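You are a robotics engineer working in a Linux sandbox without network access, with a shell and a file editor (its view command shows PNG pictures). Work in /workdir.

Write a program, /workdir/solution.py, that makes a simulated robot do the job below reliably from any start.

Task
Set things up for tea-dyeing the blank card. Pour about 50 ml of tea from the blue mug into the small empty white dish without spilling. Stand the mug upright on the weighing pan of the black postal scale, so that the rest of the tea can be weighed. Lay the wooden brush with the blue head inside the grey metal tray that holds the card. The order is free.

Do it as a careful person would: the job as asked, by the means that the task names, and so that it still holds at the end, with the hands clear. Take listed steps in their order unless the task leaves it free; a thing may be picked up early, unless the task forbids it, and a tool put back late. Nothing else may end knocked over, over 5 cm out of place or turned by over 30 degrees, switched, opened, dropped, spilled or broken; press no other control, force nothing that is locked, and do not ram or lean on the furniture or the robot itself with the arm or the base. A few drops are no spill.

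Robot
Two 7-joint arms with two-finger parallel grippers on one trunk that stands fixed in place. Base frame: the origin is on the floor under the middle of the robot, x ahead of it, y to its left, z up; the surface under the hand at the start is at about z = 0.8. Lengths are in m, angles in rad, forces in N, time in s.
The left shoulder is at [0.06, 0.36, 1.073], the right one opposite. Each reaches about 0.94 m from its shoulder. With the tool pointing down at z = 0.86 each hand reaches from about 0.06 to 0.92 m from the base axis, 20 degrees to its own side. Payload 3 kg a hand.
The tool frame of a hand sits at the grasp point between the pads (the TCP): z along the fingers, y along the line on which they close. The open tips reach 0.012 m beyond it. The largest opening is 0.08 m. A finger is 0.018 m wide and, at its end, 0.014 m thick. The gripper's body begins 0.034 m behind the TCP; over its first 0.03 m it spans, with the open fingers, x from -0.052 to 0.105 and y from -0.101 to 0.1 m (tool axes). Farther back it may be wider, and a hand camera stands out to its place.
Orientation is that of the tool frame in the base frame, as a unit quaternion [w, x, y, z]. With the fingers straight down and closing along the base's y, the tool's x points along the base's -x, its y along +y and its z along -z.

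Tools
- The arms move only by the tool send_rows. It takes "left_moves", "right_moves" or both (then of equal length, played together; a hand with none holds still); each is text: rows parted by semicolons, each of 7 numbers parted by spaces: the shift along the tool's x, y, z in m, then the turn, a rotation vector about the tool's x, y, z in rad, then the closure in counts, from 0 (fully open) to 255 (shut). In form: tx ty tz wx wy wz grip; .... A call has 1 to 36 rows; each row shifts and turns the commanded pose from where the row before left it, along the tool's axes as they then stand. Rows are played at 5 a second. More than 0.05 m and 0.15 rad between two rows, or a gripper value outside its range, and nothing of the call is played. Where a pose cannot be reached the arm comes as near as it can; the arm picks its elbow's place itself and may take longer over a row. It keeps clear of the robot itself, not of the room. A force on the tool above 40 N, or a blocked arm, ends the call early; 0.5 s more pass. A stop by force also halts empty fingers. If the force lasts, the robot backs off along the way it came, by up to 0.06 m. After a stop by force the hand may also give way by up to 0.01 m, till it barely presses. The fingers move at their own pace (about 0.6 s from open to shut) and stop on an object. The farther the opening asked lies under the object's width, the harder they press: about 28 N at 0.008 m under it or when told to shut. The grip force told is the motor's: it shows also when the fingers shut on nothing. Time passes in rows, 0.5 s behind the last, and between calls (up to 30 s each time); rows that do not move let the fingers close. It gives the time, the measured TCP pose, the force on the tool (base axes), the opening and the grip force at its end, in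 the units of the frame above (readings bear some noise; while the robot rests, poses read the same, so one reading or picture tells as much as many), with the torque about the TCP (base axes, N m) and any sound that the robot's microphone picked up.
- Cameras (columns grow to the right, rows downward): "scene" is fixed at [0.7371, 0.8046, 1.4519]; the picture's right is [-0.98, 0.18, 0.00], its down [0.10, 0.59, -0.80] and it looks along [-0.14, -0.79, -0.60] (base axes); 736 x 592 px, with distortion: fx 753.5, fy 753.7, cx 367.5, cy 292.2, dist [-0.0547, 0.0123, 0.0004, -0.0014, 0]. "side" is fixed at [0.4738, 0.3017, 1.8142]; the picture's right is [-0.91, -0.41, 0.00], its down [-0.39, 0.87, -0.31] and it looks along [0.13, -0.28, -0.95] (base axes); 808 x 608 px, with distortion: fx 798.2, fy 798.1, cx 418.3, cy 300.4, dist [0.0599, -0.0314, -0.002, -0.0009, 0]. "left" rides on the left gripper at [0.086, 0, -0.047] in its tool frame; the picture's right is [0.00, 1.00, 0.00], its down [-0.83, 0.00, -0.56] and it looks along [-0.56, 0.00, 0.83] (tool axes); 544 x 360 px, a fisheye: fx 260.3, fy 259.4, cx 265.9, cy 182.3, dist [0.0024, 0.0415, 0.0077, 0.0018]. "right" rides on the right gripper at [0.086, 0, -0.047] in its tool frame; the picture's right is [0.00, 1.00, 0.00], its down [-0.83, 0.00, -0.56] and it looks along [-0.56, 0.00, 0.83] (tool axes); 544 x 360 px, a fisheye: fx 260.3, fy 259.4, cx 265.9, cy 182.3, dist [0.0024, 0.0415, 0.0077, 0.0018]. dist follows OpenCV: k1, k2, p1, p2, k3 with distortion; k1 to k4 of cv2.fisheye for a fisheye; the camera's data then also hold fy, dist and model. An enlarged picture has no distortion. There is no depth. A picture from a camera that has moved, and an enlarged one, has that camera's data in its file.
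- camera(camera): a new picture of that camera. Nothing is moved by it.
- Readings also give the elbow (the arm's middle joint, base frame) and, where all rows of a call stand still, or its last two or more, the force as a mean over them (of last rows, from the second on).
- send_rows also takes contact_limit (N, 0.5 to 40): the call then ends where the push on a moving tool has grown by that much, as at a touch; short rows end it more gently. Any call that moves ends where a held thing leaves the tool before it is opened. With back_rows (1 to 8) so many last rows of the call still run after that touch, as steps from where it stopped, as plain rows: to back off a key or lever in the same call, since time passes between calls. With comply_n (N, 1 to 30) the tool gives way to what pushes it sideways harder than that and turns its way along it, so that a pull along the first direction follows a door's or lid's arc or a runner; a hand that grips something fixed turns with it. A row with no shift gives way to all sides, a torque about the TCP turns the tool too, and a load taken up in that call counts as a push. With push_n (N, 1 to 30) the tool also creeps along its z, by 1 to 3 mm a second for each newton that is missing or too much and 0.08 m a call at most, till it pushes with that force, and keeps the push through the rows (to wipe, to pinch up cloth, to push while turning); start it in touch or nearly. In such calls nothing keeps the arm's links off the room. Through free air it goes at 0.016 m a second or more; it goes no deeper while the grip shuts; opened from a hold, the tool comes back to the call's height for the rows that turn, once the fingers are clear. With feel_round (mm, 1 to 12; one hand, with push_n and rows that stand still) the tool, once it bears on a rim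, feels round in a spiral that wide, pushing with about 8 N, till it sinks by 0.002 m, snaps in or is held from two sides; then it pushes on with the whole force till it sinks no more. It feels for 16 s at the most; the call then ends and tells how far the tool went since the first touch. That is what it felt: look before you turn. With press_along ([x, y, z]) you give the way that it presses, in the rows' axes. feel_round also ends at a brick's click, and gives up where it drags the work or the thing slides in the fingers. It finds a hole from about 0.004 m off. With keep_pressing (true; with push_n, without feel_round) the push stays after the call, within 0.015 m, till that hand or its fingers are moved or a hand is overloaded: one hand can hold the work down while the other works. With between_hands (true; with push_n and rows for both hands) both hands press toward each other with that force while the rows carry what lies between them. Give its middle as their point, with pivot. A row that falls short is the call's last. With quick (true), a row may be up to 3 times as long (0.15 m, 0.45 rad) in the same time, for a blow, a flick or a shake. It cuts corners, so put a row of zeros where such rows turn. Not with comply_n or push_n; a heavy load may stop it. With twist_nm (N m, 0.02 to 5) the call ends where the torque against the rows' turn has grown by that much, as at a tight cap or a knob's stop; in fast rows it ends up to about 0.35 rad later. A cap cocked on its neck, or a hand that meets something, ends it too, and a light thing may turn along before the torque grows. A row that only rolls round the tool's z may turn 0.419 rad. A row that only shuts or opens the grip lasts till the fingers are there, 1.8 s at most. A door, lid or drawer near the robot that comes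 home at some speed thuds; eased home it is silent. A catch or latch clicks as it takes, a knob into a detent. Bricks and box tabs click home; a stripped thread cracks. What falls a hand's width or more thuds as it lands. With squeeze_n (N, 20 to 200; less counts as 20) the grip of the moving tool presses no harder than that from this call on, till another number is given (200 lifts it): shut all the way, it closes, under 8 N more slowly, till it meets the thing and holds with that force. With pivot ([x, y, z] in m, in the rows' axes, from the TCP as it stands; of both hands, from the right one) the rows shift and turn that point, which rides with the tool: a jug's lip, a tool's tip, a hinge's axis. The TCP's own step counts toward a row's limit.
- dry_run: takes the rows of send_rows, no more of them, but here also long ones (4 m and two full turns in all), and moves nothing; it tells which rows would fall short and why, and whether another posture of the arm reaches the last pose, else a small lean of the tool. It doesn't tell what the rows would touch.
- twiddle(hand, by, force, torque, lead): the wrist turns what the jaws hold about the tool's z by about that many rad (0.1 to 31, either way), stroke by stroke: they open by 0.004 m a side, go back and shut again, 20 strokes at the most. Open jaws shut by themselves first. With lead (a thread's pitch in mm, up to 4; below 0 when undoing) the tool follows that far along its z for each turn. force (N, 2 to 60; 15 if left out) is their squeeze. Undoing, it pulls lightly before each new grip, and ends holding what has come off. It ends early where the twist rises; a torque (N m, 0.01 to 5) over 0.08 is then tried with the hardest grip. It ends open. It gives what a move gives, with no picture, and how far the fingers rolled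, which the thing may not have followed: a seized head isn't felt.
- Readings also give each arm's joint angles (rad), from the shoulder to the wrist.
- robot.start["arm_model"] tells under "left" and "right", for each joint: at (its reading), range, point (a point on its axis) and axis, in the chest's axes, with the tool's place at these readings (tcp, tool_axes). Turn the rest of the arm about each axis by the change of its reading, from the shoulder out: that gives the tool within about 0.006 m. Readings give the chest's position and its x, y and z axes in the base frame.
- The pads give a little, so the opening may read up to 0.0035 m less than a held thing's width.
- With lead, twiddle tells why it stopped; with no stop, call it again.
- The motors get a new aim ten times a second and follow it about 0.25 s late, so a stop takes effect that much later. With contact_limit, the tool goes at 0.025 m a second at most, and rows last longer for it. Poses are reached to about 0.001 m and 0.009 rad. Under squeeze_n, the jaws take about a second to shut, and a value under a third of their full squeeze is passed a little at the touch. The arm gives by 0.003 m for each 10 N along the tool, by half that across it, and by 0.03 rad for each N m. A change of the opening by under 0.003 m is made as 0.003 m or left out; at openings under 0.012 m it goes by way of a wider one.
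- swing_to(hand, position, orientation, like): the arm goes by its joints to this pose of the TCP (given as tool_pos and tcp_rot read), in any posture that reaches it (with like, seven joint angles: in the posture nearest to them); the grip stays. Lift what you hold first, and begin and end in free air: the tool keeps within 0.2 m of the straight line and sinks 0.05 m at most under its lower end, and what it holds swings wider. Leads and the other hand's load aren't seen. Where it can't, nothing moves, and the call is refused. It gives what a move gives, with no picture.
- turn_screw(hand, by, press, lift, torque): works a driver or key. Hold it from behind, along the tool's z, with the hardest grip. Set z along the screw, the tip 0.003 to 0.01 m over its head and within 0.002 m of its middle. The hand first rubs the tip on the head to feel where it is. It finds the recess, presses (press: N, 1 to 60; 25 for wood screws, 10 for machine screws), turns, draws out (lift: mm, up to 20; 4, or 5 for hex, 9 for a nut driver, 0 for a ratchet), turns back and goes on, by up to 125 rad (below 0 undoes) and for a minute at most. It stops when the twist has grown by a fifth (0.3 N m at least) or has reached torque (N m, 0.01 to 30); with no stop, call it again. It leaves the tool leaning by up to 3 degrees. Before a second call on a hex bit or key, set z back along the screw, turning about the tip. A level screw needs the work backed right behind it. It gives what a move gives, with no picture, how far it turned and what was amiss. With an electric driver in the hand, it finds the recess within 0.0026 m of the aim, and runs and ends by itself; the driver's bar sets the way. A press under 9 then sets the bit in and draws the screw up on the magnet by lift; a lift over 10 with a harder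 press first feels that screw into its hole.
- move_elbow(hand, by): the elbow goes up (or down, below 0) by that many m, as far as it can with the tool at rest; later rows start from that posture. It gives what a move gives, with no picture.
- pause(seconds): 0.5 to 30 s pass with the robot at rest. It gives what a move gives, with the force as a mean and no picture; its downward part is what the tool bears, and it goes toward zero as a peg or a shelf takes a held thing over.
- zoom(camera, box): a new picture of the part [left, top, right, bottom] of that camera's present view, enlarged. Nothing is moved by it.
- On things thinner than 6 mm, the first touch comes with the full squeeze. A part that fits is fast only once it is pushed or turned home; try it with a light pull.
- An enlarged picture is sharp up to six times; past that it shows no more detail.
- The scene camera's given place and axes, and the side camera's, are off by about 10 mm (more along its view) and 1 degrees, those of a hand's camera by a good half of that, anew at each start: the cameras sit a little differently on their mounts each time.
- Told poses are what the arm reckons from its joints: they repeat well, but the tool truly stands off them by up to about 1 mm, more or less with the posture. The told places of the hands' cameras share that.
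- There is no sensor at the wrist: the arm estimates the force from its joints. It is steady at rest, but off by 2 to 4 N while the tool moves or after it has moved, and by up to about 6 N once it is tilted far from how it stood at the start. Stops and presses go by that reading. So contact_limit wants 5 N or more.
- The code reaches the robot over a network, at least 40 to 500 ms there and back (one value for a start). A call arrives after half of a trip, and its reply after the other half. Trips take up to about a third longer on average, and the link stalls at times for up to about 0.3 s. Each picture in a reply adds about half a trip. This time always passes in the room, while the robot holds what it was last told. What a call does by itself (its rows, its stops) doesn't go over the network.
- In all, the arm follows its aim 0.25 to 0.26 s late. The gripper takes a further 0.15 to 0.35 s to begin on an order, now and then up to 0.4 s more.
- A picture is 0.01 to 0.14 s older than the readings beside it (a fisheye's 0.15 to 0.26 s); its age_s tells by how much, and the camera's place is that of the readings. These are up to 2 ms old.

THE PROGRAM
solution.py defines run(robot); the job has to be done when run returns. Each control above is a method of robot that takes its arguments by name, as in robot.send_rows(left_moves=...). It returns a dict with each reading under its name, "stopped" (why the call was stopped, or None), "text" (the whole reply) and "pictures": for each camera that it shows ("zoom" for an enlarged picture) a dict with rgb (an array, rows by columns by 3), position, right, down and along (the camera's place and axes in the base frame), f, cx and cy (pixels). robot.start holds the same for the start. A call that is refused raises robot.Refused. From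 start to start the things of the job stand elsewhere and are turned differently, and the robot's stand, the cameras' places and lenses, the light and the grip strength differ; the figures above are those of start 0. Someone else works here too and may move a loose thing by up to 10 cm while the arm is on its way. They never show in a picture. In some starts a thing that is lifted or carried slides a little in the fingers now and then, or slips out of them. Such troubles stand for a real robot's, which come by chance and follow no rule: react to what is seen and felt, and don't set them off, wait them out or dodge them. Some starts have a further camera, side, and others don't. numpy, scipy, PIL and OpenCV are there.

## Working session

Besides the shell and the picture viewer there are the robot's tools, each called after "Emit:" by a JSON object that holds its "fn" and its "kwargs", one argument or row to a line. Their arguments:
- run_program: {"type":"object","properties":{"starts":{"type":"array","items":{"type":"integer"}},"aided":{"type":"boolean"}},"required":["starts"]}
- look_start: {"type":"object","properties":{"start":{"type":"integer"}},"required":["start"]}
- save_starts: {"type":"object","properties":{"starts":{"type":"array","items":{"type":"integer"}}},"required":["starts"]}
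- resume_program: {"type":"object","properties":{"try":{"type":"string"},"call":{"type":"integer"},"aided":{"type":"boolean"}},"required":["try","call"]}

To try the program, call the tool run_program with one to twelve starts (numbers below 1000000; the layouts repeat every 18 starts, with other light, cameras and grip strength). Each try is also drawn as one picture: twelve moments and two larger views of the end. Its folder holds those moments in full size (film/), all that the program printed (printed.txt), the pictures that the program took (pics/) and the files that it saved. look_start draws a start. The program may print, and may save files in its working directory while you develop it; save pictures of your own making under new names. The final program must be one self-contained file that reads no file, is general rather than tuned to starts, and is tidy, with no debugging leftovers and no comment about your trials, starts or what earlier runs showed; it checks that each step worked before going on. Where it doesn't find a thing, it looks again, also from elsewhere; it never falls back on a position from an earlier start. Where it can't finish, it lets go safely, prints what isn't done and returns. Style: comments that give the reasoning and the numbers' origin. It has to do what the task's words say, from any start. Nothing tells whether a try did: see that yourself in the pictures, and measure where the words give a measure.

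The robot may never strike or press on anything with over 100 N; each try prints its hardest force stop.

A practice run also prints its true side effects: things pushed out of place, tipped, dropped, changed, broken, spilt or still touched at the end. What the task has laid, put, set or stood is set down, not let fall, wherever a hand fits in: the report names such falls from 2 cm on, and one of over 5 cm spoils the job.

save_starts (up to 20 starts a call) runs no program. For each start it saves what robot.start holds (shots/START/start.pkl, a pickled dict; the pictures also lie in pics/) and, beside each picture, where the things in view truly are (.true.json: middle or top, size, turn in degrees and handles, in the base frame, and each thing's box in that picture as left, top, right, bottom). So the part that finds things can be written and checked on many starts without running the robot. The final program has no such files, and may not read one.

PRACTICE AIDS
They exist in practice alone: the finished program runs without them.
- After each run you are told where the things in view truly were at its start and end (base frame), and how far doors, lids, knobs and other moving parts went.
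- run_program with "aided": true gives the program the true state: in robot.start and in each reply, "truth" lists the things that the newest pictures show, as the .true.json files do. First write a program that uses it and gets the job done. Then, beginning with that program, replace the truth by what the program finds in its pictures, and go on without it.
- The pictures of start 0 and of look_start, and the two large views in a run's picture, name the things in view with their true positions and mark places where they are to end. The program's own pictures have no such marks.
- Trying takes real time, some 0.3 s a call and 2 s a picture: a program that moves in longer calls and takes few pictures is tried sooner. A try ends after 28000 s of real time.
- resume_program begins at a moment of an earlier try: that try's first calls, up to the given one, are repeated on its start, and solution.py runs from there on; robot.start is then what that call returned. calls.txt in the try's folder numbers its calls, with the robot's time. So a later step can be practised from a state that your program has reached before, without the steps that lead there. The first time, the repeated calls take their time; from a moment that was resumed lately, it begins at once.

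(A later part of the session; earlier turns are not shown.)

View /workdir/dev/m.png

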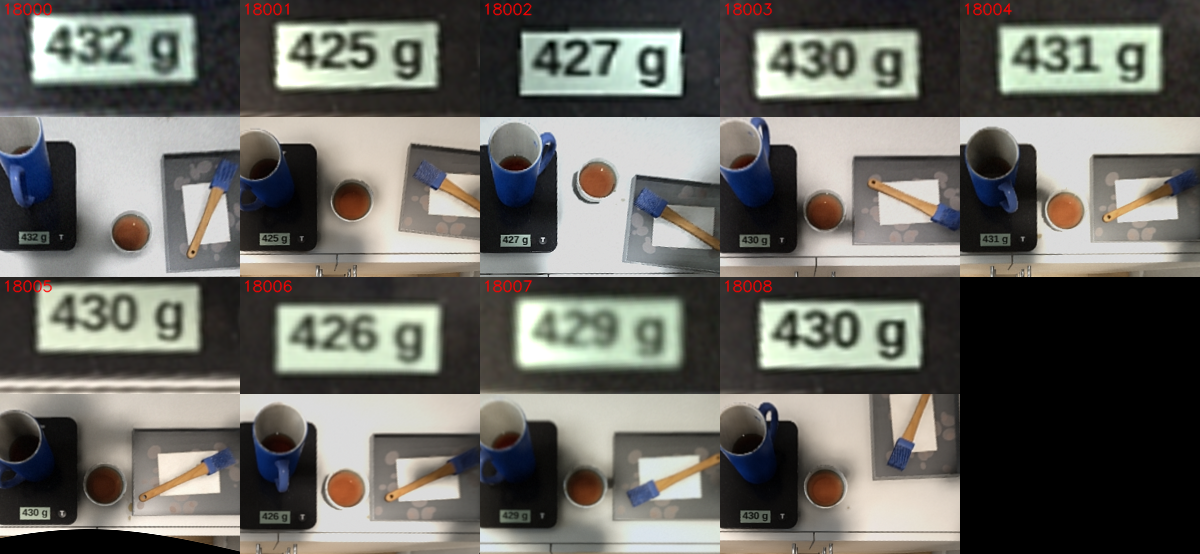

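View /workdir/runs/071_start18005/film.png

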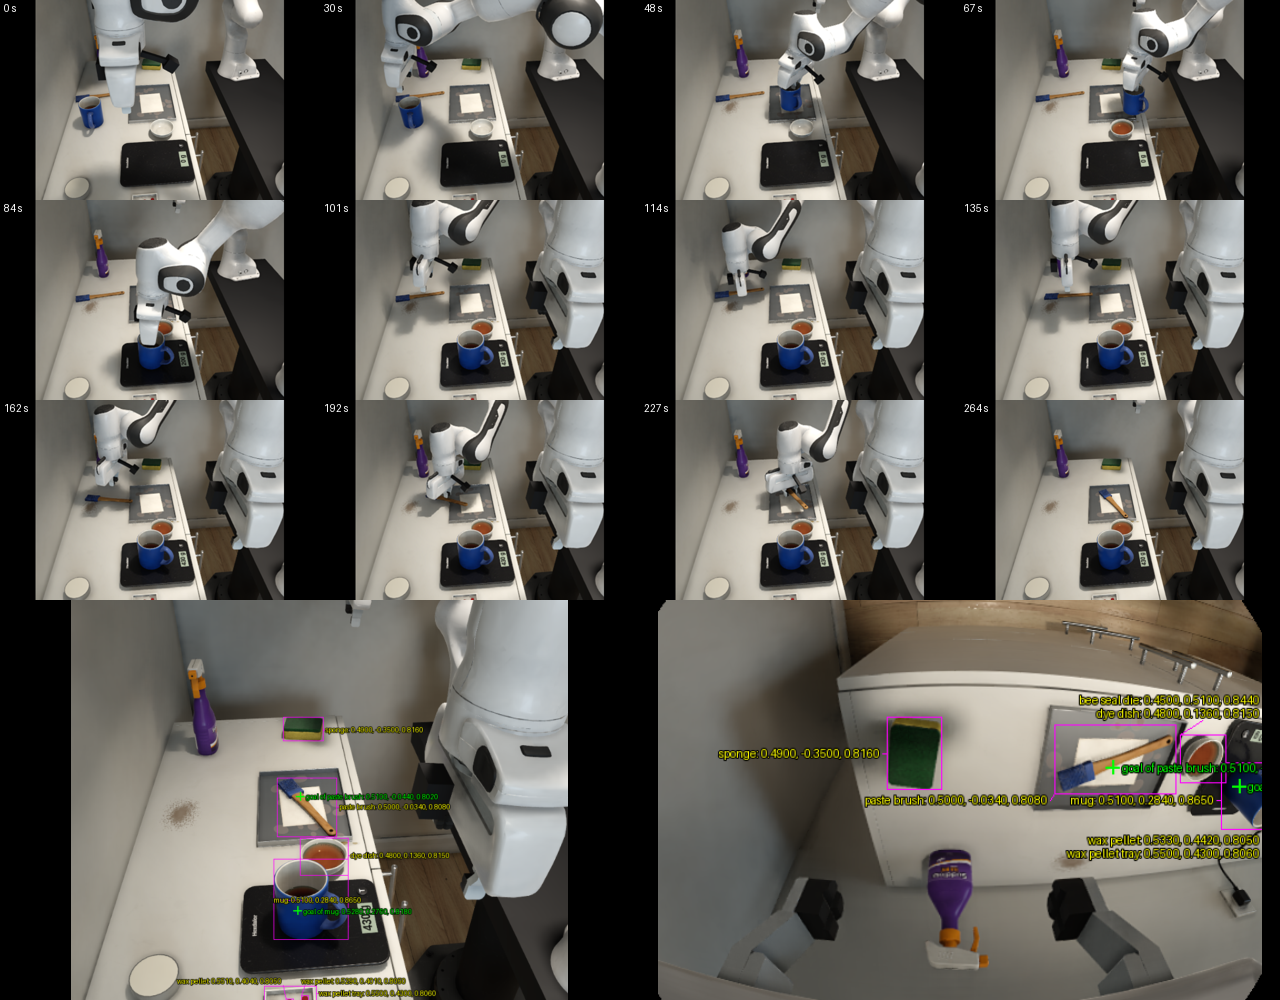

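Emit:
{"fn": "run_program", "kwargs": {
  "starts": [18009,18010,18011,18012,18013,18014,18015,18016,18017]
}}

```text
start 18009: the program ran to its end; ended at 199 s after 124 calls; force stops 0; side effects: none; picture: runs/072_start18009/film.png
truly, at the start (base frame, m): mug middle [0.799, 0.152, 0.847], turned 73.0 degrees; dye dish middle [0.58, 0.144, 0.815], turned -90.0 degrees; postal scale pan top [0.628, 0.284, 0.818], turned -90.0 degrees; paste brush middle [0.769, -0.072, 0.806], turned 78.0 degrees; dyeing tray top [0.621, -0.175, 0.802], turned 88.0 degrees; spray bottle trigger middle [0.83, -0.255, 0.98], turned to -0.0 degrees (shut 0.0, open 20.0); postal scale tare button middle [0.524, 0.229, 0.819], slid to -0.0 (shut 0.0, open 0.002); sponge middle [0.59, -0.35, 0.816]; dyeing tray middle [0.621, -0.175, 0.807], turned 88.0 degrees; blank dyeing card middle [0.621, -0.175, 0.802], turned 91.0 degrees; postal scale middle [0.61, 0.284, 0.809], turned -90.0 degrees; spray bottle middle [0.83, -0.286, 0.912], turned -90.0 degrees; wax pellet middle [0.629, 0.401, 0.805], turned -39.0 degrees; bee seal die middle [0.55, 0.51, 0.844], turned -90.0 degrees; wax pellet middle [0.631, 0.423, 0.805], turned -56.0 degrees; wax pellet middle [0.651, 0.404, 0.805], turned 29.0 degrees
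truly, at the end (base frame, m): mug middle [0.611, 0.293, 0.865], turned 144.0 degrees; dye dish middle [0.58, 0.144, 0.815], turned -90.0 degrees; postal scale pan top [0.628, 0.284, 0.818], turned -90.0 degrees; paste brush middle [0.621, -0.177, 0.808], turned -116.0 degrees; dyeing tray top [0.621, -0.175, 0.802], turned 88.0 degrees; bee seal die middle [0.55, 0.51, 0.844], turned -90.0 degrees; sponge middle [0.59, -0.35, 0.816]; postal scale tare button middle [0.524, 0.229, 0.819], slid to -0.0 (shut 0.0, open 0.002); stone tile middle [0.56, 0.62, 0.804], turned -90.0 degrees; wax pellet middle [0.631, 0.423, 0.805], turned -56.0 degrees; wax pellet middle [0.633, 0.442, 0.805], turned -73.0 degrees; wax pellet middle [0.629, 0.401, 0.805], turned -39.0 degrees; wax pellet middle [0.634, 0.457, 0.805], turned -90.0 degrees; wax pellet middle [0.647, 0.454, 0.805], turned -22.0 degrees; wax pellet middle [0.647, 0.439, 0.805], turned -5.0 degrees; wax pellet middle [0.649, 0.424, 0.805], turned 12.0 degrees
truly, parts that move: spray bottle trigger turns from 0 (shut) to 20 (open) degrees: -0 at the start, -0 to -0 on the way, -0 at the end; postal scale tare button slides from 0 (shut) to 2 (open) mm: -0 at the start, -0 to -0 on the way, -0 at the end; right supply cupboard door turns from 0 (shut) to 108 (open) degrees: 0 at the start, 0 to 0 on the way, 0 at the end

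start 18010: the program ran to its end; ended at 207 s after 143 calls; force stops 0; side effects: none; picture: runs/072_start18010/film.png
truly, at the start (base frame, m): mug middle [0.707, 0.193, 0.847], turned 79.0 degrees; dye dish middle [0.48, 0.121, 0.815], turned -90.0 degrees; postal scale pan top [0.528, 0.261, 0.818], turned -90.0 degrees; paste brush middle [0.715, -0.083, 0.806], turned 108.0 degrees; dyeing tray top [0.529, -0.166, 0.802], turned -94.0 degrees; wax pellet middle [0.529, 0.401, 0.805], turned -39.0 degrees; wax pellet middle [0.551, 0.404, 0.805], turned 29.0 degrees; wax pellet middle [0.531, 0.423, 0.805], turned -56.0 degrees; postal scale middle [0.51, 0.261, 0.809], turned -90.0 degrees; wax pellet middle [0.569, 0.406, 0.805], turned 97.0 degrees; wax pellet middle [0.549, 0.424, 0.805], turned 12.0 degrees; bee seal die middle [0.45, 0.51, 0.844], turned -90.0 degrees; wax pellet middle [0.533, 0.442, 0.805], turned -73.0 degrees; wax pellet middle [0.571, 0.422, 0.805], turned 80.0 degrees; wax pellet tray middle [0.55, 0.43, 0.806], turned -90.0 degrees; wax pellet middle [0.547, 0.439, 0.805], turned -5.0 degrees
truly, at the end (base frame, m): mug middle [0.512, 0.273, 0.865], turned 142.0 degrees; dye dish middle [0.48, 0.121, 0.815], turned -90.0 degrees; postal scale pan top [0.528, 0.261, 0.818], turned -90.0 degrees; paste brush middle [0.524, -0.165, 0.808], turned -118.0 degrees; dyeing tray top [0.529, -0.166, 0.802], turned -94.0 degrees; bee seal die middle [0.45, 0.51, 0.844], turned -90.0 degrees; sponge middle [0.49, -0.35, 0.816]; wax pellet middle [0.533, 0.442, 0.805], turned -73.0 degrees; wax pellet middle [0.531, 0.423, 0.805], turned -56.0 degrees; wax pellet middle [0.534, 0.457, 0.805], turned -90.0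 degrees; wax pellet middle [0.529, 0.401, 0.805], turned -39.0 degrees; wax pellet middle [0.547, 0.454, 0.805], turned -22.0 degrees; wax pellet middle [0.547, 0.439, 0.805], turned -5.0 degrees; wax pellet middle [0.549, 0.424, 0.805], turned 12.0 degrees; wax pellet tray middle [0.55, 0.43, 0.806], turned -90.0 degrees; wax pellet middle [0.551, 0.404, 0.805], turned 29.0 degrees
truly, parts that move: postal scale tare button slides from 0 (shut) to 2 (open) mm: -0 at the start, -0 to -0 on the way, -0 at the end; spray bottle trigger turns from 0 (shut) to 20 (open) degrees: -0 at the start, -0 to -0 on the way, -0 at the end; right supply cupboard door turns from 0 (shut) to 108 (open) degrees: 0 at the start, 0 to 0 on the way, 0 at the end

start 18011: the program ran to its end; ended at 174 s after 121 calls; force stops 0; side effects: none; picture: runs/072_start18011/film.png
truly, at the start (base frame, m): mug middle [0.805, 0.082, 0.847], turned 136.0 degrees; dye dish middle [0.58, 0.046, 0.815], turned -90.0 degrees; postal scale pan top [0.628, 0.186, 0.818], turned -90.0 degrees; paste brush middle [0.865, -0.154, 0.806], turned 117.0 degrees; dyeing tray top [0.646, -0.133, 0.802], turned -168.0 degrees; postal scale tare button middle [0.524, 0.131, 0.819], slid to -0.0 (shut 0.0, open 0.002); postal scale middle [0.61, 0.186, 0.809], turned -90.0 degrees; wax pellet middle [0.629, 0.401, 0.805], turned -39.0 degrees; wax pellet middle [0.651, 0.404, 0.805], turned 29.0 degrees; wax pellet middle [0.631, 0.423, 0.805], turned -56.0 degrees; wax pellet middle [0.669, 0.406, 0.805], turned 97.0 degrees; wax pellet middle [0.649, 0.424, 0.805], turned 12.0 degrees; wax pellet middle [0.633, 0.442, 0.805], turned -73.0 degrees; wax pellet tray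 middle [0.65, 0.43, 0.806], turned -90.0 degrees; wax pellet middle [0.671, 0.422, 0.805], turned 80.0 degrees; bee seal die middle [0.55, 0.51, 0.844], turned -90.0 degrees
truly, at the end (base frame, m): mug middle [0.611, 0.197, 0.865], turned 137.0 degrees; dye dish middle [0.58, 0.046, 0.815], turned -90.0 degrees; postal scale pan top [0.628, 0.186, 0.818], turned -90.0 degrees; paste brush middle [0.634, -0.132, 0.808], turned 167.0 degrees; dyeing tray top [0.646, -0.133, 0.802], turned -168.0 degrees; bee seal die middle [0.55, 0.51, 0.844], turned -90.0 degrees; sponge middle [0.59, -0.35, 0.816]; stone tile middle [0.56, 0.62, 0.804], turned -90.0 degrees; wax pellet middle [0.631, 0.423, 0.805], turned -56.0 degrees; wax pellet middle [0.633, 0.442, 0.805], turned -73.0 degrees; wax pellet middle [0.634, 0.457, 0.805], turned -90.0 degrees; wax pellet middle [0.629, 0.401, 0.805], turned -39.0 degrees; wax pellet middle [0.647, 0.454, 0.805], turned -22.0 degrees; wax pellet middle [0.647, 0.439, 0.805], turned -5.0 degrees; wax pellet middle [0.649, 0.424, 0.805], turned 12.0 degrees; wax pellet tray middle [0.65, 0.43, 0.806], turned -90.0 degrees
truly, parts that move: postal scale tare button slides from 0 (shut) to 2 (open) mm: -0 at the start, -0 to -0 on the way, -0 at the end; spray bottle trigger turns from 0 (shut) to 20 (open) degrees: -0 at the start, -0 to -0 on the way, -0 at the end; right supply cupboard door turns from 0 (shut) to 108 (open) degrees: 0 at the start, 0 to 0 on the way, 0 at the end

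start 18012: the program ran to its end; ended at 187 s after 125 calls; force stops 0; side effects: none; picture: runs/072_start18012/film.png
truly, at the start (base frame, m): mug middle [0.725, 0.124, 0.847], turned -92.0 degrees; dye dish middle [0.53, 0.116, 0.815], turned -90.0 degrees; postal scale pan top [0.578, 0.256, 0.818], turned -90.0 degrees; paste brush middle [0.746, -0.088, 0.806], turned -94.0 degrees; dyeing tray top [0.566, -0.136, 0.802], turned 72.0 degrees; postal scale middle [0.56, 0.256, 0.809], turned -90.0 degrees; spray bottle trigger middle [0.78, -0.284, 0.98], turned to -0.0 degrees (shut 0.0, open 20.0); wax pellet middle [0.579, 0.401, 0.805], turned -39.0 degrees; wax pellet middle [0.601, 0.404, 0.805], turned 29.0 degrees; wax pellet middle [0.619, 0.406, 0.805], turned 97.0 degrees; postal scale tare button middle [0.474, 0.201, 0.819], slid to -0.0 (shut 0.0, open 0.002); wax pellet middle [0.581, 0.423, 0.805], turned -56.0 degrees; wax pellet middle [0.599, 0.424, 0.805], turned 12.0 degrees; wax pellet middle [0.621, 0.422, 0.805], turned 80.0 degrees; wax pellet tray middle [0.6, 0.43, 0.806], turned -90.0 degrees; wax pellet middle [0.597, 0.439, 0.805], turned -5.0 degrees
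truly, at the end (base frame, m): mug middle [0.561, 0.248, 0.865], turned -159.0 degrees; dye dish middle [0.53, 0.116, 0.815], turned -90.0 degrees; postal scale pan top [0.578, 0.256, 0.818], turned -90.0 degrees; paste brush middle [0.568, -0.132, 0.808], turned 47.0 degrees; dyeing tray top [0.566, -0.136, 0.802], turned 72.0 degrees; bee seal die middle [0.5, 0.51, 0.844], turned -90.0 degrees; sponge middle [0.54, -0.35, 0.816]; stone tile middle [0.51, 0.62, 0.804], turned -90.0 degrees; wax pellet tray middle [0.6, 0.43, 0.806], turned -90.0 degrees; postal scale tare button middle [0.474, 0.201, 0.819], slid to -0.0 (shut 0.0, open 0.002); dyeing tray middle [0.566, -0.136, 0.807], turned 72.0 degrees; blank dyeing card middle [0.567, -0.136, 0.802], turned 75.0 degrees; postal scale middle [0.56, 0.256, 0.809], turned -90.0 degrees; wax warmer switch middle [0.639, 0.56, 0.822], turned to 8.0 degrees (shut 8.0, open -8.0); spray bottle trigger middle [0.78, -0.284, 0.98], turned to -0.0 degrees (shut 0.0, open 20.0); melting spoon middle [0.7, 0.618, 0.852], turned -90.0 degrees
truly, parts that move: spray bottle trigger turns from 0 (shut) to 20 (open) degrees: -0 at the start, -0 to -0 on the way, -0 at the end; postal scale tare button slides from 0 (shut) to 2 (open) mm: -0 at the start, -0 to -0 on the way, -0 at the end; right supply cupboard door turns from 0 (shut) to 108 (open) degrees: 0 at the start, 0 to 0 on the way, 0 at the end; wax warmer switch turns from 8 (shut) to -8 (open) degrees: 8 at the start, 8 to 8 on the way, 8 at the end

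start 18013: the program ran to its end; ended at 249 s after 142 calls; force stops 0; side effects: none; picture: runs/072_start18013/film.png
truly, at the start (base frame, m): mug middle [0.788, 0.239, 0.847], turned 73.0 degrees; dye dish middle [0.53, 0.197, 0.815], turned -90.0 degrees; postal scale pan top [0.578, 0.337, 0.818], turned -90.0 degrees; paste brush middle [0.649, -0.293, 0.806], turned -97.0 degrees; dyeing tray top [0.56, 0.017, 0.802], turned -90.0 degrees; spray bottle trigger middle [0.78, -0.202, 0.98], turned to -0.0 degrees (shut 0.0, open 20.0); postal scale middle [0.56, 0.337, 0.809], turned -90.0 degrees; postal scale tare button middle [0.474, 0.282, 0.819], slid to -0.0 (shut 0.0, open 0.002); spray bottle middle [0.78, -0.233, 0.912], turned -90.0 degrees; wax pellet middle [0.579, 0.451, 0.805], turned -39.0 degrees; wax pellet middle [0.601, 0.454, 0.805], turned 29.0 degrees; wax pellet middle [0.619, 0.456, 0.805], turned 97.0 degrees; wax pellet middle [0.582, 0.473, 0.805], turned -56.0 degrees; wax pellet middle [0.599, 0.474, 0.805], turned 12.0 degrees; wax pellet middle [0.621, 0.472, 0.805], turned 80.0 degrees; wax pellet tray middle [0.6, 0.48, 0.806], turned -90.0 degrees
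truly, at the end (base frame, m): mug middle [0.562, 0.345, 0.865], turned 152.0 degrees; dye dish middle [0.53, 0.197, 0.815], turned -90.0 degrees; postal scale pan top [0.578, 0.337, 0.818], turned -90.0 degrees; paste brush middle [0.56, 0.014, 0.808], turned -115.0 degrees; dyeing tray top [0.56, 0.017, 0.802], turned -90.0 degrees; bee seal die middle [0.5, 0.56, 0.844], turned -90.0 degrees; sponge middle [0.54, -0.3, 0.816]; postal scale tare button middle [0.474, 0.282, 0.819], slid to -0.0 (shut 0.0, open 0.002); wax pellet middle [0.579, 0.451, 0.805], turned -39.0 degrees; wax pellet middle [0.582, 0.473, 0.805], turned -56.0 degrees; postal scale middle [0.56, 0.337, 0.809], turned -90.0 degrees; wax pellet middle [0.583, 0.492, 0.805], turned -73.0 degrees; wax pellet middle [0.584, 0.507, 0.805], turned -90.0 degrees; wax pellet middle [0.599, 0.474, 0.805], turned 12.0 degrees; wax pellet middle [0.597, 0.489, 0.805], turned -5.0 degrees; wax pellet middle [0.601, 0.454, 0.805], turned 29.0 degrees
truly, parts that move: spray bottle trigger turns from 0 (shut) to 20 (open) degrees: -0 at the start, -0 to -0 on the way, -0 at the end; postal scale tare button slides from 0 (shut) to 2 (open) mm: -0 at the start, -0 to -0 on the way, -0 at the end; right supply cupboard door turns from 0 (shut) to 108 (open) degrees: 0 at the start, 0 to 0 on the way, 0 at the end

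start 18014: the program ran to its end; ended at 220 s after 163 calls; force stops 0; side effects: none; picture: runs/072_start18014/film.png
truly, at the start (base frame, m): mug middle [0.803, 0.103, 0.847], turned 110.0 degrees; dye dish middle [0.53, 0.031, 0.815], turned -90.0 degrees; postal scale pan top [0.578, 0.171, 0.818], turned -90.0 degrees; paste brush middle [0.745, -0.084, 0.806], turned 111.0 degrees; dyeing tray top [0.56, -0.149, 0.802], turned -90.0 degrees; dyeing tray middle [0.56, -0.149, 0.807], turned -90.0 degrees; blank dyeing card middle [0.56, -0.149, 0.802], turned -87.0 degrees; sponge middle [0.54, -0.35, 0.816]; postal scale middle [0.56, 0.171, 0.809], turned -90.0 degrees; spray bottle trigger middle [0.78, -0.368, 0.98], turned to -0.0 degrees (shut 0.0, open 20.0); postal scale tare button middle [0.474, 0.116, 0.819], slid to -0.0 (shut 0.0, open 0.002); paste tin middle [0.79, 0.251, 0.811], turned -90.0 degrees; wax pellet middle [0.579, 0.401, 0.805], turned -39.0 degrees; wax pellet middle [0.601, 0.404, 0.805], turned 29.0 degrees; wax pellet middle [0.619, 0.406, 0.805], turned 97.0 degrees; spray bottle middle [0.78, -0.399, 0.912], turned -90.0 degrees
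truly, at the end (base frame, m): mug middle [0.563, 0.181, 0.865], turned 134.0 degrees; dye dish middle [0.53, 0.031, 0.815], turned -90.0 degrees; postal scale pan top [0.578, 0.171, 0.818], turned -90.0 degrees; paste brush middle [0.552, -0.157, 0.808], turned -117.0 degrees; dyeing tray top [0.56, -0.149, 0.802], turned -90.0 degrees; bee seal die middle [0.5, 0.51, 0.844], turned -90.0 degrees; sponge middle [0.54, -0.35, 0.816]; stone tile middle [0.51, 0.62, 0.804], turned -90.0 degrees; wax pellet tray middle [0.6, 0.43, 0.806], turned -90.0 degrees; dyeing tray middle [0.56, -0.149, 0.807], turned -90.0 degrees; blank dyeing card middle [0.56, -0.149, 0.802], turned -87.0 degrees; wax warmer switch middle [0.639, 0.56, 0.822], turned to 8.0 degrees (shut 8.0, open -8.0); spray bottle trigger middle [0.78, -0.368, 0.98], turned to -0.0 degrees (shut 0.0, open 20.0); melting spoon middle [0.7, 0.618, 0.852], turned -90.0 degrees
truly, parts that move: spray bottle trigger turns from 0 (shut) to 20 (open) degrees: -0 at the start, -0 to -0 on the way, -0 at the end; postal scale tare button slides from 0 (shut) to 2 (open) mm: -0 at the start, -0 to -0 on the way, -0 at the end; right supply cupboard door turns from 0 (shut) to 108 (open) degrees: 0 at the start, 0 to 0 on the way, 0 at the end; wax warmer switch turns from 8 (shut) to -8 (open) degrees: 8 at the start, 8 to 8 on the way, 8 at the end

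start 18015: the program ran to its end; ended at 213 s after 119 calls; force stops 0; side effects: none; picture: runs/072_start18015/film.png
truly, at the start (base frame, m): mug middle [0.763, 0.085, 0.847], turned 168.0 degrees; dye dish middle [0.526, 0.08, 0.815], turned -90.0 degrees; postal scale pan top [0.574, 0.22, 0.818], turned -90.0 degrees; paste brush middle [0.706, -0.119, 0.806], turned 58.0 degrees; dyeing tray top [0.502, -0.14, 0.802], turned -101.0 degrees; dyeing tray middle [0.502, -0.14, 0.807], turned -101.0 degrees; blank dyeing card middle [0.502, -0.14, 0.802], turned -98.0 degrees; sponge middle [0.49, -0.35, 0.816]; postal scale middle [0.556, 0.22, 0.809], turned -90.0 degrees; spray bottle trigger middle [0.776, -0.319, 0.98], turned to -0.0 degrees (shut 0.0, open 20.0); wax pellet middle [0.529, 0.401, 0.805], turned -39.0 degrees; wax pellet middle [0.551, 0.404, 0.805], turned 29.0 degrees; wax pellet middle [0.569, 0.406, 0.805], turned 97.0 degrees; wax pellet middle [0.531, 0.423, 0.805], turned -56.0 degrees; wax pellet middle [0.549, 0.424, 0.805], turned 12.0 degrees; wax pellet middle [0.571, 0.422, 0.805], turned 80.0 degrees
truly, at the end (base frame, m): mug middle [0.555, 0.227, 0.865], turned 154.0 degrees; dye dish middle [0.526, 0.08, 0.815], turned -90.0 degrees; postal scale pan top [0.574, 0.22, 0.818], turned -90.0 degrees; paste brush middle [0.498, -0.144, 0.808], turned 54.0 degrees; dyeing tray top [0.502, -0.14, 0.802], turned -101.0 degrees; bee seal die middle [0.45, 0.51, 0.844], turned -90.0 degrees; sponge middle [0.49, -0.35, 0.816]; wax pellet middle [0.533, 0.442, 0.805], turned -73.0 degrees; wax pellet middle [0.531, 0.423, 0.805], turned -56.0 degrees; wax pellet middle [0.534, 0.457, 0.805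], turned -90.0 degrees; wax pellet middle [0.529, 0.401, 0.805], turned -39.0 degrees; wax pellet middle [0.547, 0.454, 0.805], turned -22.0 degrees; wax pellet middle [0.547, 0.439, 0.805], turned -5.0 degrees; wax pellet middle [0.549, 0.424, 0.805], turned 12.0 degrees; wax pellet tray middle [0.55, 0.43, 0.806], turned -90.0 degrees; wax pellet middle [0.551, 0.404, 0.805], turned 29.0 degrees
truly, parts that move: spray bottle trigger turns from 0 (shut) to 20 (open) degrees: -0 at the start, -0 to -0 on the way, -0 at the end; postal scale tare button slides from 0 (shut) to 2 (open) mm: -0 at the start, -0 to -0 on the way, -0 at the end; right supply cupboard door turns from 0 (shut) to 108 (open) degrees: 0 at the start, 0 to 0 on the way, 0 at the end

start 18016: the program ran to its end; ended at 170 s after 116 calls; force stops 0; side effects: none; picture: runs/072_start18016/film.png
truly, at the start (base frame, m): mug middle [0.86, 0.109, 0.847], turned -168.0 degrees; dye dish middle [0.58, 0.124, 0.815], turned -90.0 degrees; postal scale pan top [0.628, 0.264, 0.818], turned -90.0 degrees; paste brush middle [0.815, -0.101, 0.806], turned -143.0 degrees; dyeing tray top [0.61, -0.056, 0.802], turned -90.0 degrees; postal scale tare button middle [0.524, 0.209, 0.819], slid to -0.0 (shut 0.0, open 0.002); postal scale middle [0.61, 0.264, 0.809], turned -90.0 degrees; wax pellet middle [0.631, 0.423, 0.805], turned -56.0 degrees; wax pellet middle [0.669, 0.406, 0.805], turned 97.0 degrees; wax pellet middle [0.649, 0.424, 0.805], turned 12.0 degrees; spray bottle trigger middle [0.83, -0.276, 0.98], turned to -0.0 degrees (shut 0.0, open 20.0); wax pellet tray middle [0.65, 0.43, 0.806], turned -90.0 degrees; wax pellet middle [0.671, 0.422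, 0.805], turned 80.0 degrees; wax pellet middle [0.633, 0.442, 0.805], turned -73.0 degrees; wax pellet middle [0.647, 0.439, 0.805], turned -5.0 degrees; bee seal die middle [0.55, 0.51, 0.844], turned -90.0 degrees
truly, at the end (base frame, m): mug middle [0.607, 0.258, 0.865], turned -168.0 degrees; dye dish middle [0.58, 0.124, 0.815], turned -90.0 degrees; postal scale pan top [0.628, 0.264, 0.818], turned -90.0 degrees; paste brush middle [0.609, -0.058, 0.808], turned 115.0 degrees; dyeing tray top [0.61, -0.056, 0.802], turned -90.0 degrees; bee seal die middle [0.55, 0.51, 0.844], turned -90.0 degrees; sponge middle [0.59, -0.35, 0.816]; stone tile middle [0.56, 0.62, 0.804], turned -90.0 degrees; postal scale tare button middle [0.524, 0.209, 0.819], slid to -0.0 (shut 0.0, open 0.002); wax pellet tray middle [0.65, 0.43, 0.806], turned -90.0 degrees; postal scale middle [0.61, 0.264, 0.809], turned -90.0 degrees; wax pellet middle [0.672, 0.455, 0.805], turned 46.0 degrees; wax pellet middle [0.669, 0.406, 0.805], turned 97.0 degrees; wax pellet middle [0.671, 0.422, 0.805], turned 80.0 degrees; wax pellet middle [0.672, 0.436, 0.805], turned 63.0 degrees; wax warmer switch middle [0.689, 0.56, 0.822], turned to 8.0 degrees (shut 8.0, open -8.0)
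truly, parts that move: postal scale tare button slides from 0 (shut) to 2 (open) mm: -0 at the start, -0 to -0 on the way, -0 at the end; spray bottle trigger turns from 0 (shut) to 20 (open) degrees: -0 at the start, -0 to -0 on the way, -0 at the end; right supply cupboard door turns from 0 (shut) to 108 (open) degrees: 0 at the start, 0 to 0 on the way, 0 at the end; wax warmer switch turns from 8 (shut) to -8 (open) degrees: 8 at the start, 8 to 8 on the way, 8 at the end

start 18017: the program ran to its end; ended at 189 s after 127 calls; force stops 0; side effects: none; picture: runs/072_start18017/film.png
truly, at the start (base frame, m): mug middle [0.805, -0.059, 0.847], turned 88.0 degrees; dye dish middle [0.53, 0.03, 0.815], turned -90.0 degrees; postal scale pan top [0.578, 0.17, 0.818], turned -90.0 degrees; paste brush middle [0.767, -0.207, 0.806], turned -27.0 degrees; dyeing tray top [0.56, -0.15, 0.802], turned -90.0 degrees; spray bottle trigger middle [0.78, -0.37, 0.98], turned to -0.0 degrees (shut 0.0, open 20.0); sponge middle [0.54, -0.35, 0.816]; dyeing tray middle [0.56, -0.15, 0.807], turned -90.0 degrees; blank dyeing card middle [0.56, -0.15, 0.802], turned -87.0 degrees; spray bottle middle [0.78, -0.4, 0.912], turned -90.0 degrees; postal scale tare button middle [0.474, 0.115, 0.819], slid to -0.0 (shut 0.0, open 0.002); postal scale middle [0.56, 0.17, 0.809], turned -90.0 degrees; wax pellet middle [0.601, 0.404, 0.805], turned 29.0 degrees; wax pellet middle [0.581, 0.423, 0.805], turned -56.0 degrees; wax pellet middle [0.619, 0.406, 0.805], turned 97.0 degrees; wax pellet middle [0.599, 0.424, 0.805], turned 12.0 degrees
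truly, at the end (base frame, m): mug middle [0.574, 0.187, 0.865], turned 88.0 degrees; dye dish middle [0.53, 0.03, 0.815], turned -90.0 degrees; postal scale pan top [0.578, 0.17, 0.818], turned -90.0 degrees; paste brush middle [0.559, -0.152, 0.808], turned -65.0 degrees; dyeing tray top [0.56, -0.15, 0.802], turned -90.0 degrees; bee seal die middle [0.5, 0.51, 0.844], turned -90.0 degrees; sponge middle [0.54, -0.35, 0.816]; stone tile middle [0.51, 0.62, 0.804], turned -90.0 degrees; wax pellet middle [0.597, 0.454, 0.805], turned -22.0 degrees; wax pellet middle [0.597, 0.439, 0.805], turned -5.0 degrees; wax pellet middle [0.599, 0.424, 0.805], turned 12.0 degrees; wax pellet tray middle [0.6, 0.43, 0.806], turned -90.0 degrees; wax pellet middle [0.601, 0.404, 0.805], turned 29.0 degrees; blank dyeing card middle [0.56, -0.15, 0.802], turned -87.0 degrees; dyeing tray middle [0.56, -0.15, 0.807], turned -90.0 degrees; wax pellet middle [0.622, 0.455, 0.805], turned 46.0 degrees
truly, parts that move: spray bottle trigger turns from 0 (shut) to 20 (open) degrees: -0 at the start, -0 to -0 on the way, -0 at the end; postal scale tare button slides from 0 (shut) to 2 (open) mm: -0 at the start, -0 to -0 on the way, -0 at the end; right supply cupboard door turns from 0 (shut) to 108 (open) degrees: 0 at the start, 0 to 0 on the way, 0 at the end
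```

```bash
cd /workdir; cmp solution.py dev/final_v5.py && echo same; for d in runs/072*; do echo "== $d"; cat $d/printed.txt; done; cat dev/fin.py; python3 dev/fin.py 72
```

```text
same
== runs/072_start18009
== runs/072_start18010
== runs/072_start18011
== runs/072_start18012
== runs/072_start18013
== runs/072_start18014
== runs/072_start18015
== runs/072_start18016
== runs/072_start18017
# scale display + dish from the pictures that a final build took
import sys,glob,json,cv2,numpy as np,importlib.util
sp=importlib.util.spec_from_file_location('s','/workdir/dev/final_v1.py'); s=importlib.util.module_from_spec(sp); sp.loader.exec_module(s)
def view(f):
    p=json.load(open(f[:-4]+'.json')); p['rgb']=cv2.imread(f)[...,::-1]
    m,fit=s.measure_mount(p)
    return s.View(p,(),m if fit>0.5 else np.zeros(6),0.08)
def rect(v,c,hx,hy,w=200):
    P=c+np.stack(np.meshgrid(np.linspace(hx,-hx,int(w*hx/hy)),np.linspace(hy,-hy,w),[0.0],indexing='ij'),-1)[:,:,0]
    im=cv2.remap(v.rgb,v.pixels(P).astype(np.float32),None,cv2.INTER_CUBIC)
    return np.clip(im/np.percentile(im,92)*220,0,255).astype(np.uint8)
ims=[]
for d in sorted(glob.glob('/workdir/runs/%03d_*'%int(sys.argv[1])),key=lambda d:int(d.split('start')[-1])):
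    fs=[f for f in sorted(glob.glob(d+'/pics/*.png')) if f.endswith(('left.png','right.png'))]
    last=[view(f) for f in fs[-2:]]
    sv=s.Survey(last); wall=s.find_wall(sv); on=(sv.cells[...,0]<wall)&(sv.cells[...,0]>wall-0.45)
    sc=s.find_scale(sv,on,None)
    disp=sc.place+s.SCALE_DISPLAY*s.heading(0.0)
    v=min(last,key=lambda v:np.linalg.norm(v.position-disp))
    tiles=[rect(v,disp,0.022,0.045,240),rect(v,sc.place+[0,-0.17,0],0.16,0.24,240)]
    im=np.vstack(tiles)[...,::-1].copy()
    cv2.putText(im,d.split('start')[-1],(2,14),0,0.5,(0,0,255),1,cv2.LINE_AA); ims.append(im)
while len(ims)%5 and len(ims)>5: ims.append(ims[0]*0)
cv2.imwrite('/workdir/dev/m.png',np.vstack([np.hstack(ims[i:i+5]) for i in range(0,len(ims),5)]))
```

View /workdir/dev/m.png

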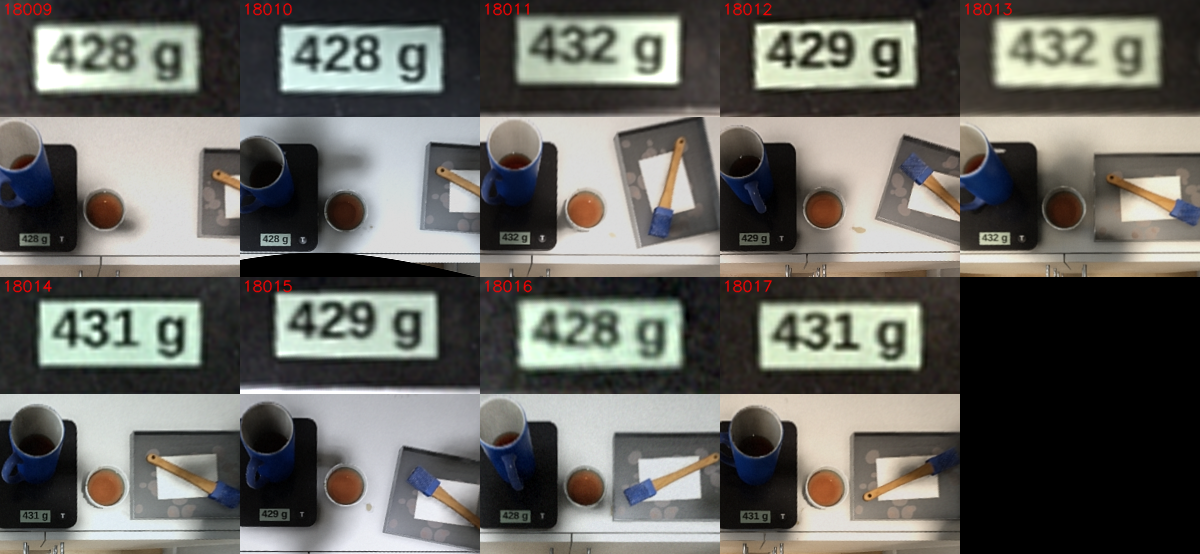

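```bash
cd /workdir; ls runs/072_start18014; cat runs/072_start18014/calls.txt | cut -c1-170 | head -170
```

```text
calls.txt
film
film.png
pics
printed.txt
solution.py
1 2.2 s send_rows
2 3.3 s send_rows
3 3.4 s camera
4 3.5 s camera
5 13.3 s zoom
6 14.5 s zoom
7 14.9 s zoom
8 19.0 s send_rows
9 19.1 s dry_run
10 19.3 s dry_run
11 22.5 s send_rows
12 22.6 s camera
13 22.8 s zoom
14 24.9 s dry_run
15 27.3 s send_rows
16 27.3 s camera
17 30.1 s send_rows
18 30.1 s camera
19 31.4 s send_rows
20 32.8 s send_rows
21 33.0 s camera
22 33.3 s dry_run
23 34.8 s send_rows
24 34.8 s camera
25 36.6 s send_rows
26 37.7 s send_rows
27 40.7 s send_rows
28 42.0 s send_rows
29 43.8 s send_rows
30 45.1 s send_rows
31 45.4 s dry_run
32 47.6 s send_rows
33 47.6 s camera
34 47.9 s zoom
35 50.3 s dry_run
36 52.7 s send_rows
37 52.7 s camera
38 55.4 s send_rows
39 55.5 s camera
40 57.0 s send_rows
41 58.5 s send_rows
42 58.6 s camera
43 58.9 s dry_run
44 60.3 s send_rows
45 60.4 s camera
46 62.1 s send_rows
47 62.2 s camera
48 63.9 s send_rows
49 63.9 s camera
50 65.9 s send_rows
51 66.0 s camera
52 67.9 s send_rows
53 68.0 s camera
54 70.1 s send_rows
55 70.2 s camera
56 72.1 s send_rows
57 72.1 s camera
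58 72.4 s zoom
59 76.1 s send_rows
60 76.2 s camera
61 81.3 s send_rows
62 84.7 s send_rows
63 84.8 s camera
64 84.9 s dry_run
65 86.6 s send_rows
66 86.7 s camera
67 88.6 s send_rows
68 88.7 s camera
69 90.6 s send_rows
70 90.6 s camera
71 92.6 s send_rows
72 92.6 s camera
73 94.4 s send_rows
74 94.4 s camera
75 96.1 s send_rows
76 96.2 s camera
77 97.8 s send_rows
78 97.9 s camera
79 101.4 s send_rows
80 102.5 s send_rows
81 104.3 s send_rows
82 106.0 s send_rows
83 106.3 s dry_run
84 107.8 s send_rows
85 107.9 s camera
86 108.1 s zoom
87 108.4 s dry_run
88 109.9 s send_rows
89 110.0 s camera
90 113.9 s send_rows
91 114.0 s dry_run
92 117.7 s send_rows
93 117.8 s camera
94 119.0 s dry_run
95 123.0 s send_rows
96 123.1 s camera
97 125.2 s send_rows
98 127.7 s send_rows
99 128.7 s send_rows
100 130.5 s send_rows
101 130.6 s camera
102 132.1 s send_rows
103 132.2 s dry_run
104 133.6 s send_rows
105 133.6 s camera
106 135.6 s send_rows
107 135.6 s camera
108 137.5 s send_rows
109 137.5 s camera
110 140.1 s send_rows
111 141.0 s send_rows
112 142.2 s send_rows
113 143.9 s send_rows
114 145.4 s send_rows
115 145.6 s dry_run
116 148.4 s send_rows
117 148.4 s camera
118 150.1 s dry_run
119 152.4 s send_rows
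120 152.5 s camera
121 152.7 s dry_run
122 154.5 s send_rows
123 154.5 s camera
124 156.4 s dry_run
125 159.2 s send_rows
126 159.2 s camera
127 161.3 s send_rows
128 163.7 s send_rows
129 164.6 s send_rows
130 166.2 s send_rows
131 166.2 s camera
132 167.7 s send_rows
133 167.8 s dry_run
134 169.4 s send_rows
135 169.4 s camera
136 171.7 s send_rows
137 171.8 s camera
138 173.9 s send_rows
139 173.9 s camera
140 176.1 s send_rows
141 176.2 s camera
142 178.3 s send_rows
143 178.4 s camera
144 180.5 s send_rows
145 180.5 s camera
146 182.6 s send_rows
147 182.7 s camera
148 184.7 s send_rows
149 184.8 s camera
150 191.3 s send_rows
151 192.3 s send_rows
152 193.4 s send_rows
153 195.2 s send_rows
154 196.7 s send_rows
155 196.9 s dry_run
156 200.1 s send_rows
157 200.2 s camera
158 202.8 s send_rows
159 205.8 s send_rows
160 205.9 s camera
161 205.9 s camera
162 217.7 s send_rows
163 219.6 s send_rows
```

View /workdir/runs/072_start18014/film.png

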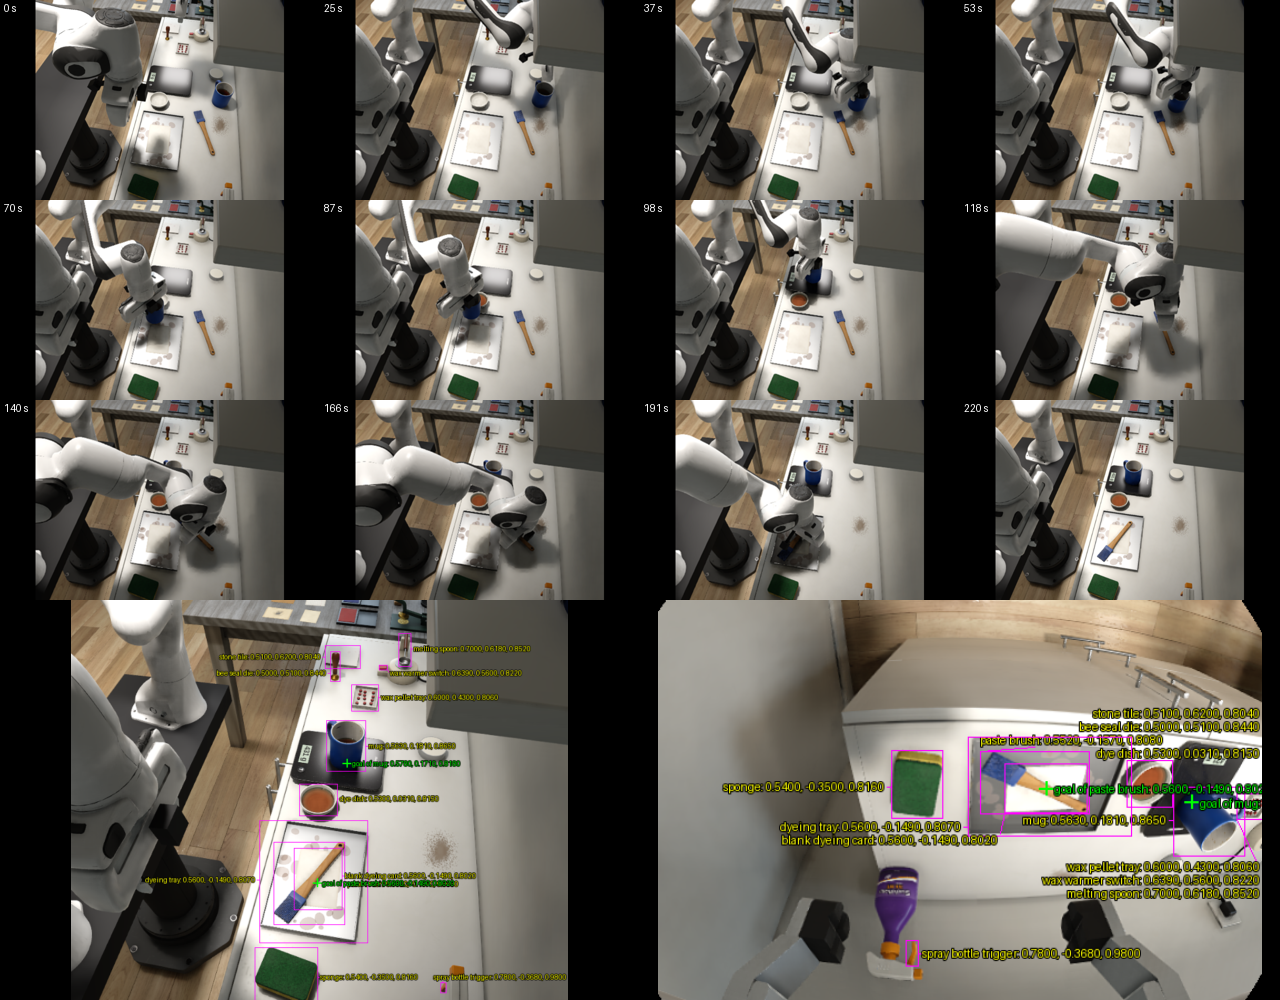

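```bash
cd /workdir; for d in runs/071* runs/072*; do echo "$d $(wc -l < $d/calls.txt) $(tail -1 $d/calls.txt)"; done; ls runs/072_start18014/pics | grep png | tr '\n' ' '; python3 dev/fin.py 71; cp dev/m.png dev/m71.png
```

```text
runs/071_start18000 152 152 225.6 s send_rows
runs/071_start18001 132 132 198.5 s send_rows
runs/071_start18002 125 125 188.5 s send_rows
runs/071_start18003 128 128 183.6 s send_rows
runs/071_start18004 109 109 161.1 s send_rows
runs/071_start18005 204 204 264.0 s send_rows
runs/071_start18006 155 155 231.6 s send_rows
runs/071_start18007 141 141 212.5 s send_rows
runs/071_start18008 114 114 180.6 s send_rows
runs/072_start18009 124 124 198.7 s send_rows
runs/072_start18010 143 143 206.8 s send_rows
runs/072_start18011 121 121 174.0 s send_rows
runs/072_start18012 125 125 186.8 s send_rows
runs/072_start18013 142 142 248.7 s send_rows
runs/072_start18014 163 163 219.6 s send_rows
runs/072_start18015 119 119 212.6 s send_rows
runs/072_start18016 116 116 169.6 s send_rows
runs/072_start18017 127 127 188.7 s send_rows
000_left.png 000_right.png 000_scene.png 000_side.png 003_left.png 004_right.png 005_zoom.png 007_zoom.png 008_zoom.png 014_left.png 015_zoom.png 019_left.png 022_left.png 025_left.png 028_left.png 040_left.png 041_zoom.png 045_left.png 047_left.png 051_left.png 054_left.png 056_left.png 059_left.png 061_left.png 063_left.png 066_left.png 068_left.png 069_zoom.png 072_left.png 076_left.png 080_left.png 082_left.png 084_left.png 087_left.png 089_left.png 091_left.png 094_left.png 102_left.png 103_zoom.png 107_left.png 112_right.png 115_right.png 121_right.png 126_right.png 128_right.png 130_right.png 140_right.png 143_right.png 146_right.png 150_right.png 156_right.png 160_right.png 162_right.png 164_right.png 167_right.png 169_right.png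 171_right.png 173_right.png 175_right.png 184_right.png 188_left.png 189_right.png 
```

```bash
cd /workdir; python3 - <<'E'
import cv2,numpy as np
d='runs/072_start18014/pics/'
ns=[121,126,128,130,140,143,146,150,156,160,162,164]
ims=[]
for n in ns:
    im=cv2.resize(cv2.imread(d+'%03d_right.png'%n),(400,265),interpolation=cv2.INTER_AREA)
    cv2.putText(im,str(n),(4,18),0,0.6,(0,0,255),2); ims.append(im)
cv2.imwrite('dev/m2.png',np.vstack([np.hstack(ims[i:i+4]) for i in range(0,12,4)]))
E
```

```text
(no output)
```

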